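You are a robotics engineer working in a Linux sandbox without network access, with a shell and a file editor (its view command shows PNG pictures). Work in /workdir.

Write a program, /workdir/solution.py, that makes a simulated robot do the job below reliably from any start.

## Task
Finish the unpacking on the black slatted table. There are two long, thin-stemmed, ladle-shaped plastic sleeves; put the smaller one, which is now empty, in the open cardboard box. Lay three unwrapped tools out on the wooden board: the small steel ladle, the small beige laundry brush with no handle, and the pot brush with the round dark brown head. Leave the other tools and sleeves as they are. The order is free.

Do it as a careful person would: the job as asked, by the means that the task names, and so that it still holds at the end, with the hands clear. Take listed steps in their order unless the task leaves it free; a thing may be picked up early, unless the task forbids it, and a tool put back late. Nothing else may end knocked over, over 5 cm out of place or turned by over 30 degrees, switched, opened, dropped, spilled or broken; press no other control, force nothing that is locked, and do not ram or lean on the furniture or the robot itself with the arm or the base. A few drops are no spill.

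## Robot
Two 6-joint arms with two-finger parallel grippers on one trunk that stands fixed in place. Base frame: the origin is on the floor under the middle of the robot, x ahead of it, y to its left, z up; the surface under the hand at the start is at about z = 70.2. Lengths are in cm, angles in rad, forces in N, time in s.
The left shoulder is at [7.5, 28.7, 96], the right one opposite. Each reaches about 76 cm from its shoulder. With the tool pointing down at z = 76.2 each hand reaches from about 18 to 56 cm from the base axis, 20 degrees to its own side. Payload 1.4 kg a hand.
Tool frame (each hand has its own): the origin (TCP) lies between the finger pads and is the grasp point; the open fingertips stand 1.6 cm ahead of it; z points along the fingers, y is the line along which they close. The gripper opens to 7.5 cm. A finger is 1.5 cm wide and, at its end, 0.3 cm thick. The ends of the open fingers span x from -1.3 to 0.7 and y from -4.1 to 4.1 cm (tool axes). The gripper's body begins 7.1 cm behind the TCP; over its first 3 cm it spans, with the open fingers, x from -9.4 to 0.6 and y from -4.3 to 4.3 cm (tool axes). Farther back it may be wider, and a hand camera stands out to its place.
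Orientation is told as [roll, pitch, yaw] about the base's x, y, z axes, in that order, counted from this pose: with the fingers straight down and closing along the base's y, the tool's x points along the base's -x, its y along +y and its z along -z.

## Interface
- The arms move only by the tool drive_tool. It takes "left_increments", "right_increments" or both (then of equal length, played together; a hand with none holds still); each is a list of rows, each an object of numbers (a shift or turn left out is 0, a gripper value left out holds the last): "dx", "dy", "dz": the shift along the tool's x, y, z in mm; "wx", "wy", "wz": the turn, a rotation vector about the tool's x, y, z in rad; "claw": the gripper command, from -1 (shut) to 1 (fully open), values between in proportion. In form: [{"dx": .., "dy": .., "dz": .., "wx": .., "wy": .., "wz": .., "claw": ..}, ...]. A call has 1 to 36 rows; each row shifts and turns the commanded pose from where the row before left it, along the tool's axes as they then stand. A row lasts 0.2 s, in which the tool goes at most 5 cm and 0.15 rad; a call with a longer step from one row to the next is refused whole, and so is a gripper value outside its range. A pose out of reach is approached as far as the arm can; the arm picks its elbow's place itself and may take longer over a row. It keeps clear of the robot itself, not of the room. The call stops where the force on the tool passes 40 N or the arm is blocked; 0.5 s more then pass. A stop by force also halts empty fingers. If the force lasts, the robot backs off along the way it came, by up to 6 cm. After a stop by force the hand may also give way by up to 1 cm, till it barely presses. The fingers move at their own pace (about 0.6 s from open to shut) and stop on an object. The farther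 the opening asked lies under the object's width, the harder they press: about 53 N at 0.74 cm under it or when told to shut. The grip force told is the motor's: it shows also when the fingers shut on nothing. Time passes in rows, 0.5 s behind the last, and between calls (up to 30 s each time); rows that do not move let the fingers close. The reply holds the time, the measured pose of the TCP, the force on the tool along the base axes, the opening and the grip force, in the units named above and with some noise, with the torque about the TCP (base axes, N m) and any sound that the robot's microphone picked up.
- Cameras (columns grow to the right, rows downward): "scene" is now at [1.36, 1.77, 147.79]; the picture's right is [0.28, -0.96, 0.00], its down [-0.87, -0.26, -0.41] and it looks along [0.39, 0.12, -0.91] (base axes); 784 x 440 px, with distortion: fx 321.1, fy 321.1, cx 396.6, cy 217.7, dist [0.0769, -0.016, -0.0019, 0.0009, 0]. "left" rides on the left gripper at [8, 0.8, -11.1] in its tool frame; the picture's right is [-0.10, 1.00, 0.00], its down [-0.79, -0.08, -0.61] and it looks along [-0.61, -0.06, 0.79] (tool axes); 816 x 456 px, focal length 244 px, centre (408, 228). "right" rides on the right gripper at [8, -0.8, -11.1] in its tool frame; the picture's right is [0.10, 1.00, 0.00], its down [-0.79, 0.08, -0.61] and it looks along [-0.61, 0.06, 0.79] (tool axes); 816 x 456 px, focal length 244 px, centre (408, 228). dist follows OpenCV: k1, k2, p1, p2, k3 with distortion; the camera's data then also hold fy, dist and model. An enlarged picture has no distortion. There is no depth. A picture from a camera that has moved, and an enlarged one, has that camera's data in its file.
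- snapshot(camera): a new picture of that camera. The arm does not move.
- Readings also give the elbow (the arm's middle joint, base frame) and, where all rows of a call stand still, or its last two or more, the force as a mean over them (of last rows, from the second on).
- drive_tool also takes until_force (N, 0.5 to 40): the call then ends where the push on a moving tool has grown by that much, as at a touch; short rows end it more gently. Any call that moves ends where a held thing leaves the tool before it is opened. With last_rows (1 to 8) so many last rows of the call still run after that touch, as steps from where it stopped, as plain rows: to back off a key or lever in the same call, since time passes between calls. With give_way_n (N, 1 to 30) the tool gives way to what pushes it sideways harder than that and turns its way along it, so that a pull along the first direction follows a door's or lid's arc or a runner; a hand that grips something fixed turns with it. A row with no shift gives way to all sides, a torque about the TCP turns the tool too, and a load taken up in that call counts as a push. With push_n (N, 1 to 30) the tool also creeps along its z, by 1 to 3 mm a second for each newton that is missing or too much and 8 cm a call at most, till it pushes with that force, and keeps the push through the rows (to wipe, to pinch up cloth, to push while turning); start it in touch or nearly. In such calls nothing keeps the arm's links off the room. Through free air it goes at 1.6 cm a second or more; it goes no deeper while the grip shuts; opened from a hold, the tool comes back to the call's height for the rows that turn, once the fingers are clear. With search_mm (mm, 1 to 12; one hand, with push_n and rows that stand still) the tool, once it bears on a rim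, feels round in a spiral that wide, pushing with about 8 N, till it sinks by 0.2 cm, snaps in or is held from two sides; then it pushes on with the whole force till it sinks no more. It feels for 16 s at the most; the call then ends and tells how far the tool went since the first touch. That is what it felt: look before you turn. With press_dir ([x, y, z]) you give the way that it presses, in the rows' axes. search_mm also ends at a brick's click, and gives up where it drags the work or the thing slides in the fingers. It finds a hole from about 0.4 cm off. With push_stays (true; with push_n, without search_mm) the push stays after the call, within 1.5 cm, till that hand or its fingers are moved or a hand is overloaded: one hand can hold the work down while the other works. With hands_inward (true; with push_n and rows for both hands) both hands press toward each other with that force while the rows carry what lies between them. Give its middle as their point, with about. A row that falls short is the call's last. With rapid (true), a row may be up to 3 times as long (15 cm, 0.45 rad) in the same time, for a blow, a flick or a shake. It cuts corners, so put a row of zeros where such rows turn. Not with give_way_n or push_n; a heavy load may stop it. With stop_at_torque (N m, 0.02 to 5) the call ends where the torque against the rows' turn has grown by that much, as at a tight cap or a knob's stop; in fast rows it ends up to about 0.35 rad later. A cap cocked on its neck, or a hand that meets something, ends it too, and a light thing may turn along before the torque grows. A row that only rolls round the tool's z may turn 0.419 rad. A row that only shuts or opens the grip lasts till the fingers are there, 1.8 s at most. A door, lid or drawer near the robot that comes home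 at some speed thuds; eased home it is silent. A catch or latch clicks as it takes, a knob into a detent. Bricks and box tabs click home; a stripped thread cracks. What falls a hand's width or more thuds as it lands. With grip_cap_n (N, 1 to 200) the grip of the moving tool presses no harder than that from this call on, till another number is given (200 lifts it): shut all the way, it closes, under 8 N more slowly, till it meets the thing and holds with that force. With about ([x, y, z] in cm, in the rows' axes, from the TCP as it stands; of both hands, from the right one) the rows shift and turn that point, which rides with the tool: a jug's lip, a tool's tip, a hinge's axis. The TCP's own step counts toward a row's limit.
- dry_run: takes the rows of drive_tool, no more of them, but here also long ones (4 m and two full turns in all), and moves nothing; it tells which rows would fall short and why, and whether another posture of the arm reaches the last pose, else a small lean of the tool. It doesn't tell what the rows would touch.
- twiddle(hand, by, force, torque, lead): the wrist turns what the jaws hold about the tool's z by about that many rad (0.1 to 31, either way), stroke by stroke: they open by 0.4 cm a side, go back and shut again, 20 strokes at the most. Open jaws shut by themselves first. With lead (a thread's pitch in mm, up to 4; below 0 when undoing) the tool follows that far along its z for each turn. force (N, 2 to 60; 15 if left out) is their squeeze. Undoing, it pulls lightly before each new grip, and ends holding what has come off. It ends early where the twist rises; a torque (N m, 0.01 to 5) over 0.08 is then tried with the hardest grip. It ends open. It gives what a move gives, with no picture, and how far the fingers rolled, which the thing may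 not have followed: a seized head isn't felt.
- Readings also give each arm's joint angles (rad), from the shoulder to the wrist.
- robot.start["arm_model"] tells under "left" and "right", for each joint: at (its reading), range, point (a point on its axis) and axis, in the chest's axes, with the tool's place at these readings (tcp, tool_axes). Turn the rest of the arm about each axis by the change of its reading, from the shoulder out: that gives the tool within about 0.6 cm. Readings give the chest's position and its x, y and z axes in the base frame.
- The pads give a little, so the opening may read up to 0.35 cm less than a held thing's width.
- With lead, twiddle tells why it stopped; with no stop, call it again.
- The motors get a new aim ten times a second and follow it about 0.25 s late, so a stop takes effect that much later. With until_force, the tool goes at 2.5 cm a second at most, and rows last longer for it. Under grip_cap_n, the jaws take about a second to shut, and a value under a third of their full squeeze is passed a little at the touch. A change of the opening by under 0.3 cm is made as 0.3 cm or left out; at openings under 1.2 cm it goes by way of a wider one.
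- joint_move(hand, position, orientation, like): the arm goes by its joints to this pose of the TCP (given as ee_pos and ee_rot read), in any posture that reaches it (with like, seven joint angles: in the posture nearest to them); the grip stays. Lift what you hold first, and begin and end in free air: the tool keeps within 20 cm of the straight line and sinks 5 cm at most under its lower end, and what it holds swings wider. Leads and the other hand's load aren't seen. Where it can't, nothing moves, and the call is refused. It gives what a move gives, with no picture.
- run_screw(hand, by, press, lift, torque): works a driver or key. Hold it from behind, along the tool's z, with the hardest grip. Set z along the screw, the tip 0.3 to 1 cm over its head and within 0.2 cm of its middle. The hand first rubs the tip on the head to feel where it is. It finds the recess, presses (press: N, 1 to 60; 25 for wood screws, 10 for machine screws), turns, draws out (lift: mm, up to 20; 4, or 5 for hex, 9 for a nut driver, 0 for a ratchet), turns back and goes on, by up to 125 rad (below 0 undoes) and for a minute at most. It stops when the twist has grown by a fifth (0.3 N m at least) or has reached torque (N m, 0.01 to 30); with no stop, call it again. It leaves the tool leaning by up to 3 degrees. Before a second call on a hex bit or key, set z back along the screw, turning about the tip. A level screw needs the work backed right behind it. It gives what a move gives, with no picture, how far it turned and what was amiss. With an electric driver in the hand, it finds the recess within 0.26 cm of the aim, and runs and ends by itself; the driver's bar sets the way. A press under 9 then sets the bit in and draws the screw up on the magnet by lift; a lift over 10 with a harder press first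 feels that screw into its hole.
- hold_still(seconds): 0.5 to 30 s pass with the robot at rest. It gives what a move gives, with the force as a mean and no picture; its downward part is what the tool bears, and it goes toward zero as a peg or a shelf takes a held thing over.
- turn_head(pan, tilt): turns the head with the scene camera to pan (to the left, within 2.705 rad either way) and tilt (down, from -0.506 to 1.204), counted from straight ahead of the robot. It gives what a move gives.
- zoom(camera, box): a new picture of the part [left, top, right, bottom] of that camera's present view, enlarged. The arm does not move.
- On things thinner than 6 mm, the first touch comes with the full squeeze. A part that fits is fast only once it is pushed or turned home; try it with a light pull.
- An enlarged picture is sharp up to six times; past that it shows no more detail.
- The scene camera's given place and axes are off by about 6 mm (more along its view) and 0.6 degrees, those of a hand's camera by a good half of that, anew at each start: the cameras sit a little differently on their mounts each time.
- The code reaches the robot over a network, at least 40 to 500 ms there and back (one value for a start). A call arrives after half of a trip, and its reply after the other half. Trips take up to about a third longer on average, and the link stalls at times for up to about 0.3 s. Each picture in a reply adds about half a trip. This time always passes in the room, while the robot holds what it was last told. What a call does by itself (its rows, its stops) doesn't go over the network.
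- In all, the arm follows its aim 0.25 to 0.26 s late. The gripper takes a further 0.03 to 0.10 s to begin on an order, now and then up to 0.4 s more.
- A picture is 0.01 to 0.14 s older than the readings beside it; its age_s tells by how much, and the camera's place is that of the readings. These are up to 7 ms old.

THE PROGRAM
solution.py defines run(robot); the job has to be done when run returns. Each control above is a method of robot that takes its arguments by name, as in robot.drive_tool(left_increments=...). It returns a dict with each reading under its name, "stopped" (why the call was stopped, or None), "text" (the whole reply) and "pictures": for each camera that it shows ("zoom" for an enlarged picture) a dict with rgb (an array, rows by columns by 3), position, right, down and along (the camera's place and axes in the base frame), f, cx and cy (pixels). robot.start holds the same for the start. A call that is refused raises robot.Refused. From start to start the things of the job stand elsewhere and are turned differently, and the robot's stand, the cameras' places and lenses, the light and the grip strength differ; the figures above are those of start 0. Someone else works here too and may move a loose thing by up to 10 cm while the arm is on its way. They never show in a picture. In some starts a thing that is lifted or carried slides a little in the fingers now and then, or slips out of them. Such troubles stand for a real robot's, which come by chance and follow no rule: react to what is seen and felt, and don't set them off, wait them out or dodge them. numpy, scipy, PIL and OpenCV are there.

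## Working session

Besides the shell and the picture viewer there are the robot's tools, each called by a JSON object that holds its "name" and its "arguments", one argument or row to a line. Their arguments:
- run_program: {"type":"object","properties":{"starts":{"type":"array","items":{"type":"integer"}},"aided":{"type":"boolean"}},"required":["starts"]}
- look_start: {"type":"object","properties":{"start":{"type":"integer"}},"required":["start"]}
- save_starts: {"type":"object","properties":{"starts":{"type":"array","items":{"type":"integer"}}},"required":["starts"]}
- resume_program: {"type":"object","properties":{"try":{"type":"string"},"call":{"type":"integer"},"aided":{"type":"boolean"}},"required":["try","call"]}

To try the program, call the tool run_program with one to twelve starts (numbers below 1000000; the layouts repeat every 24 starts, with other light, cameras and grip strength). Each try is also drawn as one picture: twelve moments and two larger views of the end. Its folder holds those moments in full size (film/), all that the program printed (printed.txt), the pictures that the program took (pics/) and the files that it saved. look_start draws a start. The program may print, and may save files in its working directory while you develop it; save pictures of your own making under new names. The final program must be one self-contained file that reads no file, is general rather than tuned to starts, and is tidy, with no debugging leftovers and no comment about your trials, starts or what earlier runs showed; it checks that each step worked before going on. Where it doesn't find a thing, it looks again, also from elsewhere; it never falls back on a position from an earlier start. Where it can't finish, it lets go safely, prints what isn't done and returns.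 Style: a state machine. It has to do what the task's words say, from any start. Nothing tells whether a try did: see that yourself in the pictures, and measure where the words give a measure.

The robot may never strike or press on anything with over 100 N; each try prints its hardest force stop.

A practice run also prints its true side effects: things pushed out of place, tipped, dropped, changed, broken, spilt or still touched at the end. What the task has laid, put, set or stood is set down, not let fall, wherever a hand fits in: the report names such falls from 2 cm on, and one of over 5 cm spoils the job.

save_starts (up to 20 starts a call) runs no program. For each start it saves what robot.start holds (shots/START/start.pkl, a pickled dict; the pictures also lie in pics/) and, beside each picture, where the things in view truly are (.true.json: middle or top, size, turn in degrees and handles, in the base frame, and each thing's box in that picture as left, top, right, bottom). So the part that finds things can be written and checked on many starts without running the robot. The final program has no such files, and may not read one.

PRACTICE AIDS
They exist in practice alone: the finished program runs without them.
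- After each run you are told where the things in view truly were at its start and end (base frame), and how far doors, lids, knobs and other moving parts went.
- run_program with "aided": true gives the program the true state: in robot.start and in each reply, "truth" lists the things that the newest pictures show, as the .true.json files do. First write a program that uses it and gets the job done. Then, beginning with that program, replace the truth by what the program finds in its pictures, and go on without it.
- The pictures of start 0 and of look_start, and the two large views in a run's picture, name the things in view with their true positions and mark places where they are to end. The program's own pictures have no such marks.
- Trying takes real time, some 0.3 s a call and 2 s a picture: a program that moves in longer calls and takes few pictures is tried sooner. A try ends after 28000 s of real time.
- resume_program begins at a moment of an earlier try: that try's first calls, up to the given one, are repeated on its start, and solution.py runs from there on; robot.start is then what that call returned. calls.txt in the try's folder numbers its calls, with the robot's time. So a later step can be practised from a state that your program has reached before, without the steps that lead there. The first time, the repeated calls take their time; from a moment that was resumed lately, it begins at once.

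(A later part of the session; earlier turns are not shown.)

View /workdir/pics/a.png

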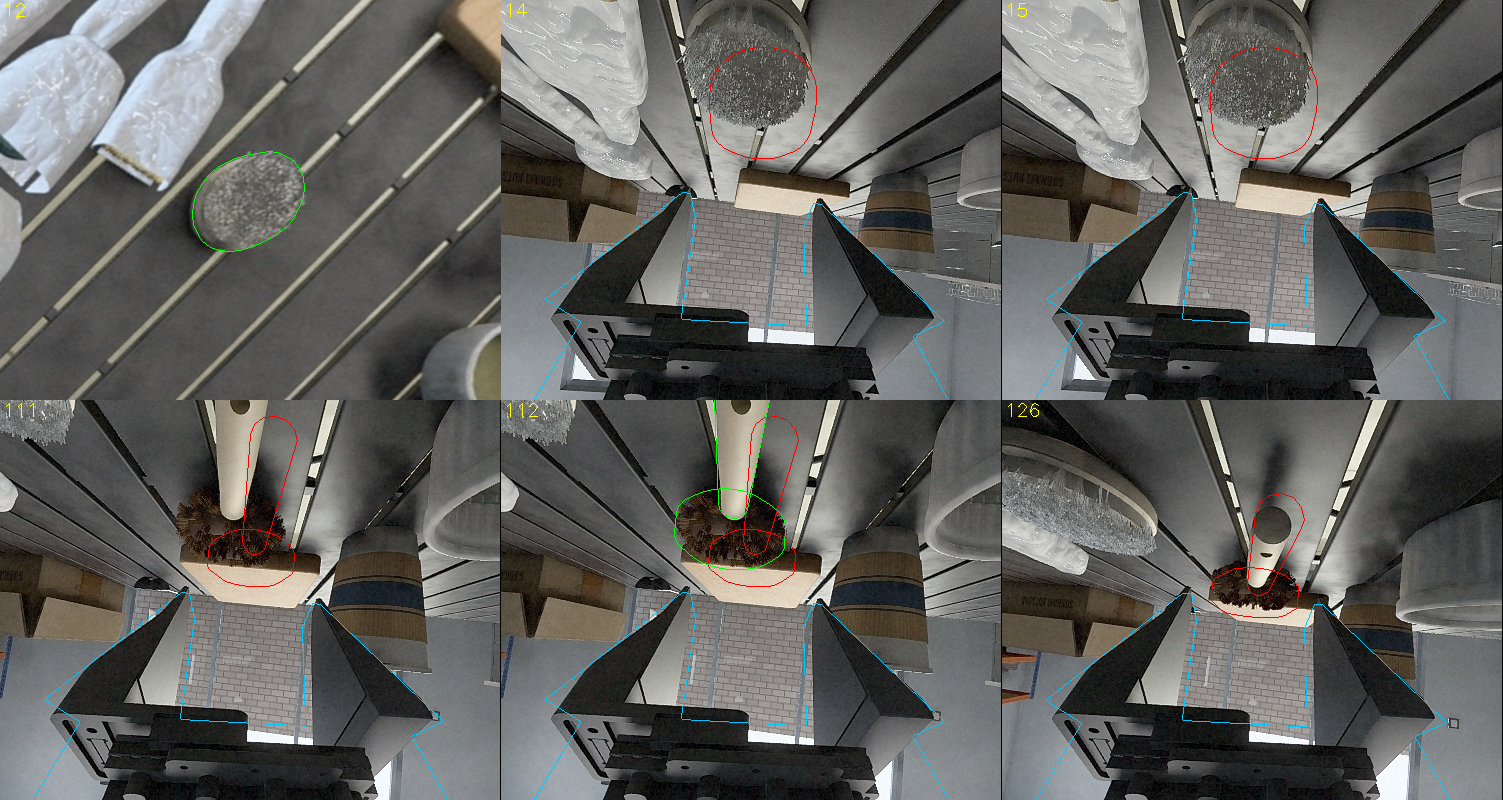

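```bash
cd /workdir/dev && ls && wc -l m1.py m2.py m3.py m4.py m5.py tail.py && cat mk.sh && cat m1.py m2.py
```

```text
bak41_m1.py
bak41_m2.py
bak41_m3.py
bak41_m4.py
bak41_m5.py
bak48_m1.py
bak48_m2.py
bak48_m3.py
bak48_m4.py
bak48_m5.py
base.py
br.sh
cv.py
drags.py
e1.py
e10.py
e11.py
e12.py
e2.py
e3.py
e4.py
e5.py
e6.py
e7.py
e8.py
e9.py
ed.py
ends.py
exp1.py
exp2.py
exp3.py
exp4.py
exp5.py
fitb.py
fv.py
kin.py
lg.sh
m.py
m1.py
m2.py
m3.py
m4.py
m5.py
mk.sh
o1.txt
o2.txt
pa.py
pb.py
pc.py
probe_head.py
sh.py
t1.py
t10.py
t11.py
t12.py
t13.py
t14.py
t15.py
t16.py
t17.py
t18.py
t19.py
t2.py
t20.py
t21.py
t22.py
t3.py
t4.py
t5.py
t6.py
t7.py
t8.py
t9.py
tail.py
tp.py
tpall.sh
tq.py
tv.py
util.py
vision.py
  192 m1.py
  310 m2.py
  296 m3.py
  420 m4.py
  421 m5.py
   93 tail.py
 1732 total
cd /workdir/dev; cat m1.py m2.py m3.py m4.py m5.py > m.py
if [ "$1" = final ]; then cp m.py ../solution.py; else cat m.py tail.py > ../solution.py; fi
"""Finish the unpacking: the small sleeve goes in the box, three tools go on the board.

A state machine surveys the table, moves one thing, and surveys again until all is in place.
Lengths are in cm and angles in rad, in the robot's base frame. A "frame" is (position, axes).
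"""
from collections import Counter, namedtuple
from itertools import islice, product, takewhile

import cv2
import numpy as np
from scipy.ndimage import map_coordinates
from scipy.optimize import least_squares
from scipy.spatial.distance import cdist
from scipy.spatial.transform import Rotation

# ------------------------------------------------------------------ geometry

TABLE = 70.2
BOARD = (12.0, 8.0, 2.2)      # half length, half width, height
BOX = (15.5, 9.5, 13.0)
BOARD_TOP, BOX_FLOOR = TABLE + BOARD[2], TABLE + 0.6
PLATE = (16.0, 42.0, 86.5)    # the plate that carries the arms: front edge, half width, top
UP = np.array([0.0, 0.0, 1.0])
FINGERS_DOWN = np.diag([-1.0, 1.0, -1.0])


def wrap(angle, period=2 * np.pi):
    return (angle + period / 2) % period - period / 2


def ramp(value, zero, one):
    return np.clip((value - zero) / (one - zero), 0, 1)


def turn(vector):
    return cv2.Rodrigues(np.asarray(vector, float))[0]


def turn_between(axes, goal):
    """The rotation vector, along `axes`, that turns them into `goal`."""
    return Rotation.from_matrix(axes.T @ goal).as_rotvec()


def level(yaw):
    return np.array([np.cos(yaw), np.sin(yaw), 0.0])


def attitude(yaw, pitch):
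    return turn([0, 0, yaw]) @ turn([0, -pitch, 0])


def tool_axes(heading, lean):
    """Fingers that close level and lean from straight down toward the heading."""
    return attitude(heading, lean) @ FINGERS_DOWN


def moved(frame, shift):
    return frame[0] + shift, frame[1]


class Pose(namedtuple('Pose', 'x y yaw z pitch roll', defaults=(TABLE, 0.0, 0.0))):
    """Where a thing lies: the middle of its underside and the way its long axis points."""

    @property
    def at(self):
        return np.array([self.x, self.y, self.z])

    @property
    def axes(self):
        return attitude(self.yaw, self.pitch) @ turn([self.roll, 0, 0])

    def outward(self, points):
        return self.at + np.asarray(points) @ self.axes.T

    def inward(self, points):
        return (np.asarray(points) - self.at) @ self.axes

    def distance(self, other):
        return np.hypot(self.x - other.x, self.y - other.y)


def ride(frame, old, new):
    """Where a frame gets to if it stays fixed to a thing that goes from one pose to another."""
    return new.outward(old.inward(frame[0])), new.axes @ old.axes.T @ frame[1]


# ------------------------------------------------------------------ the things

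def hoop(x, half_width, z, half_height):
    a = np.linspace(0, 2 * np.pi, 12, endpoint=False)
    return np.column_stack([np.full(12, x), half_width * np.cos(a), z + half_height * np.sin(a)])


def oval(x, z, half_length, half_width):
    a = np.linspace(0, 2 * np.pi, 28, endpoint=False)
    return np.column_stack([x + half_length * np.cos(a), half_width * np.sin(a), np.full(28, z)])


def oblong(z, half_length, half_width):
    return np.array([[i * half_length, j * half_width, z] for i, j in product((1, -1), repeat=2)])


def part(look, *outlines):
    return look, np.vstack(outlines)


def row_of_posts(start, end, radius, top):
    count = int(np.hypot(*np.subtract(end, start)) / 1.2) + 2
    return [(x, y, radius, top) for x, y in np.linspace(start, end, count)]


def fence(half_length, half_width, radius, top):
    corners = oblong(0, half_length, half_width)[[0, 1, 3, 2, 0], :2]
    return sum((row_of_posts(a, b, radius, top) for a, b in zip(corners, corners[1:])), [])


# parts: convex pieces and how each looks; posts: the bulk as upright cylinders (x, y, radius, top);
# period: the turn after which it looks the same; cell: map resolution to search at;
# fill: how strongly its inside shows its look; sure: the least score of a real sighting.
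Model = namedtuple('Model', 'parts posts period cell fill sure')
MODELS = {
    'board': Model(
        [part('wood', oblong(0.2, 12, 8), oblong(2.05, 12, 8))],
        fence(11, 7, 1, 2.2) + row_of_posts((-5, 0), (5, 0), 6.5, 2.2),
        np.pi, 0.8, 0.6, 0.55),
    'box': Model(
        [part('wood', oblong(0, 15.3, 9.3), oblong(13, 15.5, 9.5),
              oblong(4.2, 17.4, 9.3), oblong(4.2, 15.3, 11.35))],
        fence(15.3, 9.3, 0.4, 13) + fence(16, 10, 0.5, 10.5) + fence(16.8, 10.8, 0.6, 7),
        np.pi, 0.8, 0.7, 0.55),
    'cup': Model(
        [part('pale', oval(0, 11.2, 4.5, 4.5)),
         part('any', oval(0, 0, 3.1, 3.1), oval(0, 11.2, 4.5, 4.5))],
        [(0, 0, 4.5, 11.2)],
        0.1, 0.4, 0.8, 0.55),
    'sleeve': Model(
        [part('white', hoop(-11.4, 3.5, 1, 1), hoop(-6.3, 3.5, 1.5, 1.5), hoop(-3.8, 1.7, 0.9, 0.9)),
         part('white', hoop(-3.8, 1.6, 0.8, 0.8), hoop(11.2, 1.6, 0.7, 0.7))],
        [(-7.7, 0, 3.8, 3.3)] + row_of_posts((-4, 0), (9.7, 0), 1.6, 1.6)
        + [(-10.4, y, 1, 3.3) for y in (-2.6, 2.6)],
        2 * np.pi, 0.4, 0.8, 0.6),
    'ladle': Model(
        [part('rings', oval(7.8, 2.4, 3.05, 3.05)),
         part('lines', hoop(5, 0.75, 2.2, 0.1), hoop(3, 0.55, 1.9, 0.1)),
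         part('lines', hoop(3, 0.55, 1.9, 0.1), hoop(-9.3, 1, 0.3, 0.1), hoop(-10.8, 0.4, 0.15, 0.1))],
        [(7.8, 0, 3.05, 2.8)] + row_of_posts((4, 0), (-3, 0), 0.7, 2.2) + row_of_posts((-4, 0), (-9.9, 0), 1, 1.3),
        2 * np.pi, 0.28, None, 0.42),
    'laundry brush': Model(
        [part('pale', oval(0, 0.2, 4, 3.2), oval(0, 1, 4, 3.2), oval(0, 2.4, 3.8, 3))],
        [(x, 0, 3.15, 2.4) for x in (-0.9, 0.9)],
        np.pi, 0.4, 0.6, 0.63),
    'pot brush': Model(
        [part('pale', hoop(-8.75, 0.65, 1.6, 0.65), hoop(-8.5, 0.93, 1.6, 0.93), hoop(0.6, 0.88, 1.6, 0.88)),
         part('dark', *(oval(4.6, z, r, r) for z, r in ((0, 3), (0.8, 3.9), (2.3, 3.9), (3, 3))))],
        [(4.7, 0, 4, 3.3)] + row_of_posts((-7.8, 0), (0, 0), 0.95, 2.5),
        2 * np.pi, 0.4, 0.6, 0.45),
}

# places: where along it the fingers may close, best first; height: of the TCP over its underside;
# lead: how far ahead of the TCP they bear on it; skews: by how much they may be off square;
# opening and release: finger gaps to take it and to let it go; force: the squeeze;
# widths: the gaps at which it is held; droop: how far its ends may hang.
Grip = namedtuple('Grip', 'places height lead skews opening release force widths droop')
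GRIPS = {
    'laundry brush': Grip((0,), 2.0, 0.8, (0, -0.2, 0.2), 7.5, 7.5, 25, (5.6, 7.1), 1),
    'ladle': Grip((2.2, 0.5), 2.1, 0, (0, -0.25, 0.25), 4.5, 2.7, 30, (0.6, 2.5), 1.5),
    'sleeve': Grip((-2, -0.8), 2.0, 0, (0,), 4.6, 4.6, 1.5, (0.1, 3.6), 7),
    'pot brush': Grip((-3.5, -4.8, -6.2), 2.2, 0, (0,), 3.4, 2.9, 40, (1.3, 2.5), 13),
}
TOOLS = ('laundry brush', 'ladle', 'pot brush')
PROPPED = dict(z=TABLE + 2.9, pitch=0.3)          # the pot brush with its head on another brush
ON_EDGE = dict(z=TABLE + 3.2, roll=np.pi / 2)     # the laundry brush, as it may land after a fall


def posts_of(name, pose):
    """A thing's bulk in the base frame, as rows of x, y, radius, top."""
    posts = np.array(MODELS[name].posts, float)
    tops = pose.outward(posts[:, [0, 1, 3]])
    return np.column_stack([tops[:, :2], posts[:, 2], tops[:, 2]])


def inset(name, pose, holder, size):
    """How far a thing stays inside the outline of the board or box; below zero it sticks out."""
    posts = posts_of(name, pose)
    inside = np.subtract(size[:2], abs(holder.inward(posts[:, [0, 1, 3]])[:, :2]))
    return (inside.min(1) - posts[:, 2]).min()


def gap(posts, others):
    return (cdist(posts[:, :2], others[:, :2]) - posts[:, 2:3] - others[:, 2]).min()


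# ------------------------------------------------------------------ vision

OUTLINE_POINTS = 120


def project(picture, points):
    offset = np.asarray(points, float) - picture['position']
    depth = offset @ picture['along']
    depth = np.where(depth > 0.5, depth, np.nan)
    x, y = offset @ picture['right'] / depth, offset @ picture['down'] / depth
    if picture.get('dist') is not None:
        r2 = x * x + y * y
        gain = 1 + picture['dist'][0] * r2 + picture['dist'][1] * r2 * r2
        x, y = x * gain, y * gain
    pixels = [picture['cx'] + picture['f'] * x, picture['cy'] + picture.get('fy', picture['f']) * y]
    return np.nan_to_num(np.stack(pixels, -1), nan=-1e4)


def flatten(eye, points, z):
    """Where the sight lines through the points meet the level z."""
    drop = np.maximum(eye[2] - points[..., 2:], 1)
    return eye[:2] + (points[..., :2] - eye[:2]) * (eye[2] - z) / drop


def reposed(picture, pivot, rotation, shift):
    """The same picture with its camera turned about a pivot and shifted."""
    camera = {key: rotation @ picture[key] for key in ('right', 'down', 'along')}
    return {**picture, **camera, 'position': pivot + rotation @ (picture['position'] - pivot) + shift}


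def blotted(picture, points, radius):
    """The same picture with balls about these points marked as not to be looked at."""
    clear = picture['clear'].copy()
    sizes = picture['f'] * radius / np.linalg.norm(points - picture['position'], axis=1)
    for pixel, size in zip(np.round(project(picture, points)).astype(int).tolist(), sizes):
        cv2.circle(clear, pixel, int(size) + 1, 0, -1)
    return {**picture, 'clear': clear}


def colour_cast(rgb):
    """The camera's tint, from the dark greys that fill most of any view."""
    pixels = rgb[::4, ::4].reshape(-1, 3).astype(np.float32)
    value = pixels.mean(1)
    grey = (value > 15) & (value < 60) & (np.ptp(pixels, axis=1) < 0.35 * value)
    return np.median(pixels[grey] / value[grey, None], 0) if grey.sum() > 50 else np.ones(3, np.float32)


def looks(rgb):
    """How much each pixel looks like each material, from 0 to 1."""
    red, green, blue = np.moveaxis(rgb, -1, 0)
    value = rgb.mean(-1)
    warm = (red - blue) / (red + blue + 6)
    brown = ramp(abs(2 * green - red - blue) / (red + blue + 6), 0.24, 0.14)
    plain = ramp(warm, 0.24, 0.15)
    bright = ramp(np.log(value + 8), np.log(28), np.log(170))
    return {'wood': ramp(warm, 0.08, 0.26) * brown,
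            'dark': ramp(warm, 0.15, 0.33) * brown * ramp(value, 85, 55),
            'white': ramp(value, 70, 170) * plain,
            'pale': bright * plain,
            'any': bright}


def slope(image, blur):
    """The gradient as complex numbers, about 1 long at a step from 0 to 1."""
    image = cv2.GaussianBlur(image.astype(np.float32), (0, 0), blur)
    return (cv2.Scharr(image, -1, 1, 0) + 1j * cv2.Scharr(image, -1, 0, 1)) * np.float32(blur / 12.8)


def fill_hull(image, points, value):
    cv2.fillConvexPoly(image, cv2.convexHull(np.round(points).astype(np.int32)), value)


class Map:
    """Pictures from one viewpoint, laid flat on the level z; columns run along x, rows along y."""

    FAINTEST = {'rings': 0.1, 'lines': 0.035}    # steel has no colour of its own, only edges

    def __init__(self, pictures, low, high, z, cell):
        self.low, self.z, self.cell, self.eye = np.asarray(low, float), z, cell, pictures[0]['position']
        self.size = tuple(int(n) for n in np.ceil((high - self.low) / cell))
        xs, ys = (self.low[k] + (np.arange(2 * self.size[k]) - 0.5) * cell / 2 for k in (0, 1))
        grid = np.stack(np.broadcast_arrays(xs[None], ys[:, None], z), -1)
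        self.fine = np.zeros(grid.shape, np.float32)
        seen = np.zeros(grid.shape[:2], bool)
        for picture in pictures:
            pixels = project(picture, grid).astype(np.float32)
            shown = cv2.remap(picture['clear'], pixels, None, cv2.INTER_LINEAR) == 255
            self.fine[shown] = cv2.remap(picture['rgb'], pixels, None, cv2.INTER_LINEAR)[shown] / picture['cast']
            seen |= shown
        if self.eye[2] > PLATE[2]:
            seen &= (abs(flatten(self.eye, grid, PLATE[2])) > np.add(PLATE[:2], 0.5)).any(-1)
        self.seen = cv2.erode(seen[::2, ::2].astype(np.float32), np.ones((3, 3)))
        self.rgb = self.shrink(self.fine)
        self.looks = looks(self.rgb)

    def shrink(self, image):
        return cv2.resize(image, self.size, interpolation=cv2.INTER_AREA)

    def cells(self, points):
        return (flatten(self.eye, points, self.z) - self.low) / self.cell

    def edges(self, look, blur):
        """Edge directions at even strength; doubled in angle where either side may be the brighter."""
        if look in self.looks:
            step = slope(self.looks[look], blur)
            return step * self.seen / np.hypot(abs(step), 0.12)
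        step = slope(np.log(self.fine.max(-1) + 12), 0.6) ** 2
        real, imaginary, energy = (cv2.GaussianBlur(self.shrink(k), (0, 0), 0.6 * blur)
                                   for k in (step.real, step.imag, abs(step)))
        return (real + 1j * imaginary) * self.seen / (energy + self.FAINTEST[look] ** 2)

    def sheen(self, bright):
        """Glare on the table: steeply viewed grey cells that the largest dark stretch fades into."""
        value = np.log(cv2.medianBlur(self.rgb.max(-1), 5) + 10)
        smooth = cv2.morphologyEx(value, cv2.MORPH_GRADIENT, np.ones((3, 3))) < 0.25
        offsets = np.moveaxis(np.indices(value.shape)[::-1], 0, -1) * self.cell + self.low - self.eye[:2]
        steep = np.linalg.norm(offsets, axis=-1) < 0.6 * (self.eye[2] - self.z)
        smooth &= steep & (self.seen > 0) & (self.looks['wood'] < 0.2)
        patches = cv2.connectedComponents(np.uint8(smooth), connectivity=4)[1]
        return patches == np.bincount(patches[smooth & ~bright], minlength=1).argmax()

    def stencils(self, name, pose):
        """The thing's silhouette for each of its looks, and the cell in them that marks its place."""
        outlines = [(look, self.cells(pose.outward(points))) for look, points in MODELS[name].parts]
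        origin = np.round((pose.at[:2] - self.low) / self.cell)
        every = np.vstack([outline for _, outline in outlines] + [origin])
        corner = np.floor(every.min(0)) - 5
        size = tuple(int(n) for n in np.ceil(every.max(0)) + 5 - corner)
        masks = {look: np.zeros((4 * size[1], 4 * size[0]), np.float32) for look, _ in outlines}
        for look, outline in outlines:
            fill_hull(masks[look], (outline - corner) * 4 + 1.5, 1.0)
        masks = {look: cv2.resize(mask, size, interpolation=cv2.INTER_AREA) for look, mask in masks.items()}
        return masks, tuple(int(n) for n in origin - corner)

    def likeness(self, name, pose, edges, blur):
        """How well the silhouette fits with the thing shifted to each cell, from 0 to 1."""
        masks, anchor = self.stencils(name, pose)

        def overlap(image, stencil):
            return cv2.filter2D(image, -1, stencil, anchor=anchor, borderType=cv2.BORDER_CONSTANT)

        score = 1
        for look, mask in masks.items():
            if look == 'rings':
                mask = ramp(cv2.distanceTransform(np.uint8(mask > 0.3), cv2.DIST_L2, 5) * self.cell, 0, 1.3)
            rim = slope(mask, blur)
            length = abs(rim)
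            if look in self.looks:
                shown = np.maximum(overlap(self.seen, mask), 0.5 * mask.sum())
                score = score * ramp(overlap(self.looks[look] * self.seen, mask) / shown, 0, MODELS[name].fill)
            else:
                rim = rim * rim / (length + 1e-6)
            fit = overlap(edges[look].real, rim.real) + overlap(edges[look].imag, rim.imag)
            shown = np.maximum(overlap(self.seen, length), (0.45 if look == 'lines' else 0.7) * length.sum())
            score = score * np.maximum(fit, 0) / shown
        return score ** (1 / len(masks))

    def match(self, name, guess, yaws, reach, count=1, blur=1.0):
        """The best fitting poses within reach of a guess, as (score, pose)."""
        edges = {look: self.edges(look, blur) for look, _ in MODELS[name].parts}
        scores = np.array([self.likeness(name, guess._replace(yaw=yaw), edges, blur) for yaw in yaws])
        origin = np.round((guess.at[:2] - self.low) / self.cell)
        dy, dx = (np.indices(scores.shape[1:]) - origin[::-1, None, None]) * self.cell
        best = np.where(np.hypot(dx, dy) <= reach, scores.max(0), -1)
        found = []
        for _ in range(count):
            k = np.unravel_index(best.argmax(), best.shape)
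            yaw = wrap(yaws[scores[:, k[0], k[1]].argmax()])
            found.append((float(best[k]), guess._replace(x=guess.x + dx[k], y=guess.y + dy[k], yaw=yaw)))
            best[np.hypot(dx - dx[k], dy - dy[k]) < 4] = -1
        return found


def corners_of(name):
    return np.vstack([points for _, points in MODELS[name].parts])


def map_around(pictures, name, pose, margin, cell):
    points = pose.outward(corners_of(name))
    z = points[:, 2].mean()
    outline = np.vstack([flatten(pictures[0]['position'], points, z), pose.at[:2]])
    low, high = np.maximum(outline.min(0), pose.at[:2] - 35), np.minimum(outline.max(0), pose.at[:2] + 35)
    return Map(pictures, low - margin, high + margin, z, cell)


def refine(pictures, name, pose):
    """The best fit close to a pose, as (score, pose)."""
    scale = 1.5 if name in ('board', 'box') else 1
    spread = {'laundry brush': 3, 'cup': 0}.get(name, 1)
    for cell, reach, blur, turns in ((0.25, 2.5, 1, range(-12, 13, 3)), (0.1, 0.6, 1.5, range(-3, 4))):
        view = map_around(pictures, name, pose, reach + 3, cell * scale)
        yaws = np.unique(pose.yaw + np.radians(turns) * spread)
        score, pose = view.match(name, pose, yaws, reach, blur=blur)[0]
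    return score, pose


def hunt(pictures, name, guess, reach):
    """The likeliest poses, turned any way, within reach of a guess."""
    model = MODELS[name]
    view = map_around(pictures, name, guess, reach + 8, model.cell)
    yaws = np.arange(0, model.period, 0.35 if name == 'laundry brush' else 0.105)
    return [pose for _, pose in view.match(name, guess, yaws, reach, count=4)]


def shows_in_box(pictures, box):
    """Whether white shows in the box's mouth: the soft sleeve, however it has folded."""
    rim = box.outward(oblong(BOX[2], BOX[0] - 0.5, BOX[1] - 0.5))
    if pictures[0]['position'][2] < rim[0, 2] + 10:
        return False
    view = Map(pictures, rim[:, :2].min(0), rim[:, :2].max(0), rim[0, 2], 0.3)
    mouth = np.zeros_like(view.seen)
    fill_hull(mouth, view.cells(rim), 1.0)
    colours = view.rgb[view.seen * mouth > 0]
    if not len(colours):
        return False
    (red, _, blue), value = colours.T, colours.mean(1)
    white = (red - blue < 0.08 * (red + blue + 6)) & (value > 1.3 * np.median(value))
    return white.sum() * view.cell ** 2 > 8


def sample(image, pixels):
    return map_coordinates(image, [pixels[..., 1], pixels[..., 0]], order=1)


def warmth(picture):
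    rgb = cv2.GaussianBlur(picture['rgb'] / picture['cast'], (0, 0), 0.7)
    return (rgb[..., 0] - rgb[..., 2]) / 60


def outline_edges(picture, name, pose, search):
    """Points on a thing's outline (in its own frame), the pixels within `search` of each where it
    really ends, and the outline's normals there."""
    found = []
    for look, corners in MODELS[name].parts:
        outline = project(picture, pose.outward(corners)).astype(np.float32)
        order = cv2.convexHull(outline, returnPoints=False)[:, 0]
        order = np.r_[order, order[0]]
        along = np.r_[0, np.cumsum(np.linalg.norm(np.diff(outline[order], axis=0), axis=1))]
        even = np.linspace(0, along[-1], OUTLINE_POINTS, endpoint=False)
        points = np.column_stack([np.interp(even, along, column) for column in corners[order].T])
        pixels = project(picture, pose.outward(points))
        normals = (np.roll(pixels, -1, 0) - np.roll(pixels, 1, 0)) @ [[0, -1], [1, 0]]
        normals /= np.linalg.norm(normals, axis=1, keepdims=True) + 1e-9
        lines = pixels[:, None] + np.arange(-search, search + 0.1, 0.25)[:, None] * normals[:, None]
        image = warmth(picture) if look == 'wood' else cv2.GaussianBlur(
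            looks(cv2.blur(picture['rgb'] / picture['cast'], (3, 3)))[look], (0, 0), 0.8)
        fall = -np.gradient(sample(image, lines), axis=1)
        good = sample(picture['clear'], lines).all(1) & (fall.max(1) > 0.02)
        found.append((points[good], lines[np.arange(len(lines)), fall.argmax(1)][good], normals[good]))
    return [np.vstack(column) for column in zip(*found)]


def edge_offsets(picture, pose, edges):
    points, pixels, normals = edges
    return ((project(picture, pose.outward(points)) - pixels) * normals).sum(1)


def edge_misfits(picture, pose, edges, search):
    """How far the outline lies from the edges found, with strays counting for little."""
    off = edge_offsets(picture, pose, edges)
    return np.sign(off) * search / 12 * np.sqrt(np.log1p((4 * off / search) ** 2))


def fit_in_space(picture, name, guess, play):
    """Fit a thing's place, and within some play its height and tilt, to one picture from close by."""
    spread = np.array([2, 2, 0.1, play, play / 13])

    def misfits(values):
        return np.r_[edge_misfits(picture, Pose(*values), edges, search), (values - guess[:5]) / spread]

    for aside in (0, -1.5, 1.5, -3, 3):
        pose = Pose(*guess.outward([0, aside, 0])[:2], *guess[2:])
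        for search in (24, 16, 16, 10, 10, 6, 4):
            edges = outline_edges(picture, name, pose, search)
            pose = Pose(*least_squares(misfits, pose[:5], x_scale=spread).x)
        met = abs(edge_offsets(picture, pose, outline_edges(picture, name, pose, 8))) < 3
        if met.sum() > 0.45 * OUTLINE_POINTS * len(MODELS[name].parts):
            return pose
    return None


def swing_of_pot_brush(picture, pose, place):
    """By what angle the brush has swung down about the fingers, and where along it they now hold it."""
    red, _, blue = np.moveaxis(cv2.blur(picture['rgb'] / picture['cast'], (5, 5)), -1, 0)
    coir = ((ramp((red - blue) / (red + blue + 6), 0.24, 0.36) - 0.35) * (picture['clear'] > 0))[::2, ::2]
    pivot, head = pose.outward([place, 0, 1.6]), MODELS['pot brush'].parts[1][1]

    def fit(option):
        angle, held_at = option
        mask = np.zeros(coir.shape, np.float32)
        points = pivot + (head - [held_at, 0, 1.6]) @ attitude(pose.yaw, pose.pitch - angle).T
        fill_hull(mask, project(picture, points) / 2, 1.0)
        return (mask * coir).sum()

    best = max(product(np.arange(0.6, 2.6, 0.07), np.arange(place, -8.6, -0.6)), key=fit)
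    return best if fit(best) > 300 else (0.0, place)


def midway_of_fingers(picture, frame, opening):
    """How far to the side the middle between the fingertips shows against wood; 0 if it doesn't."""
    ys = np.arange(0, opening / 2 + 1, 0.02)
    ends = []
    for side in (1, -1):
        line = frame[0] + np.column_stack([0 * ys - 0.6, side * ys, 0 * ys + 1.6]) @ frame[1].T
        profile = sample(warmth(picture), project(picture, line))
        wood = np.median(profile[ys < opening / 2 - 0.8])
        ends.append(ys[np.argmax(profile < wood / 2)] if wood > 0.2 else 0)
    return (ends[0] - ends[1]) / 2 if abs(sum(ends) - opening) < 0.8 else 0.0
```

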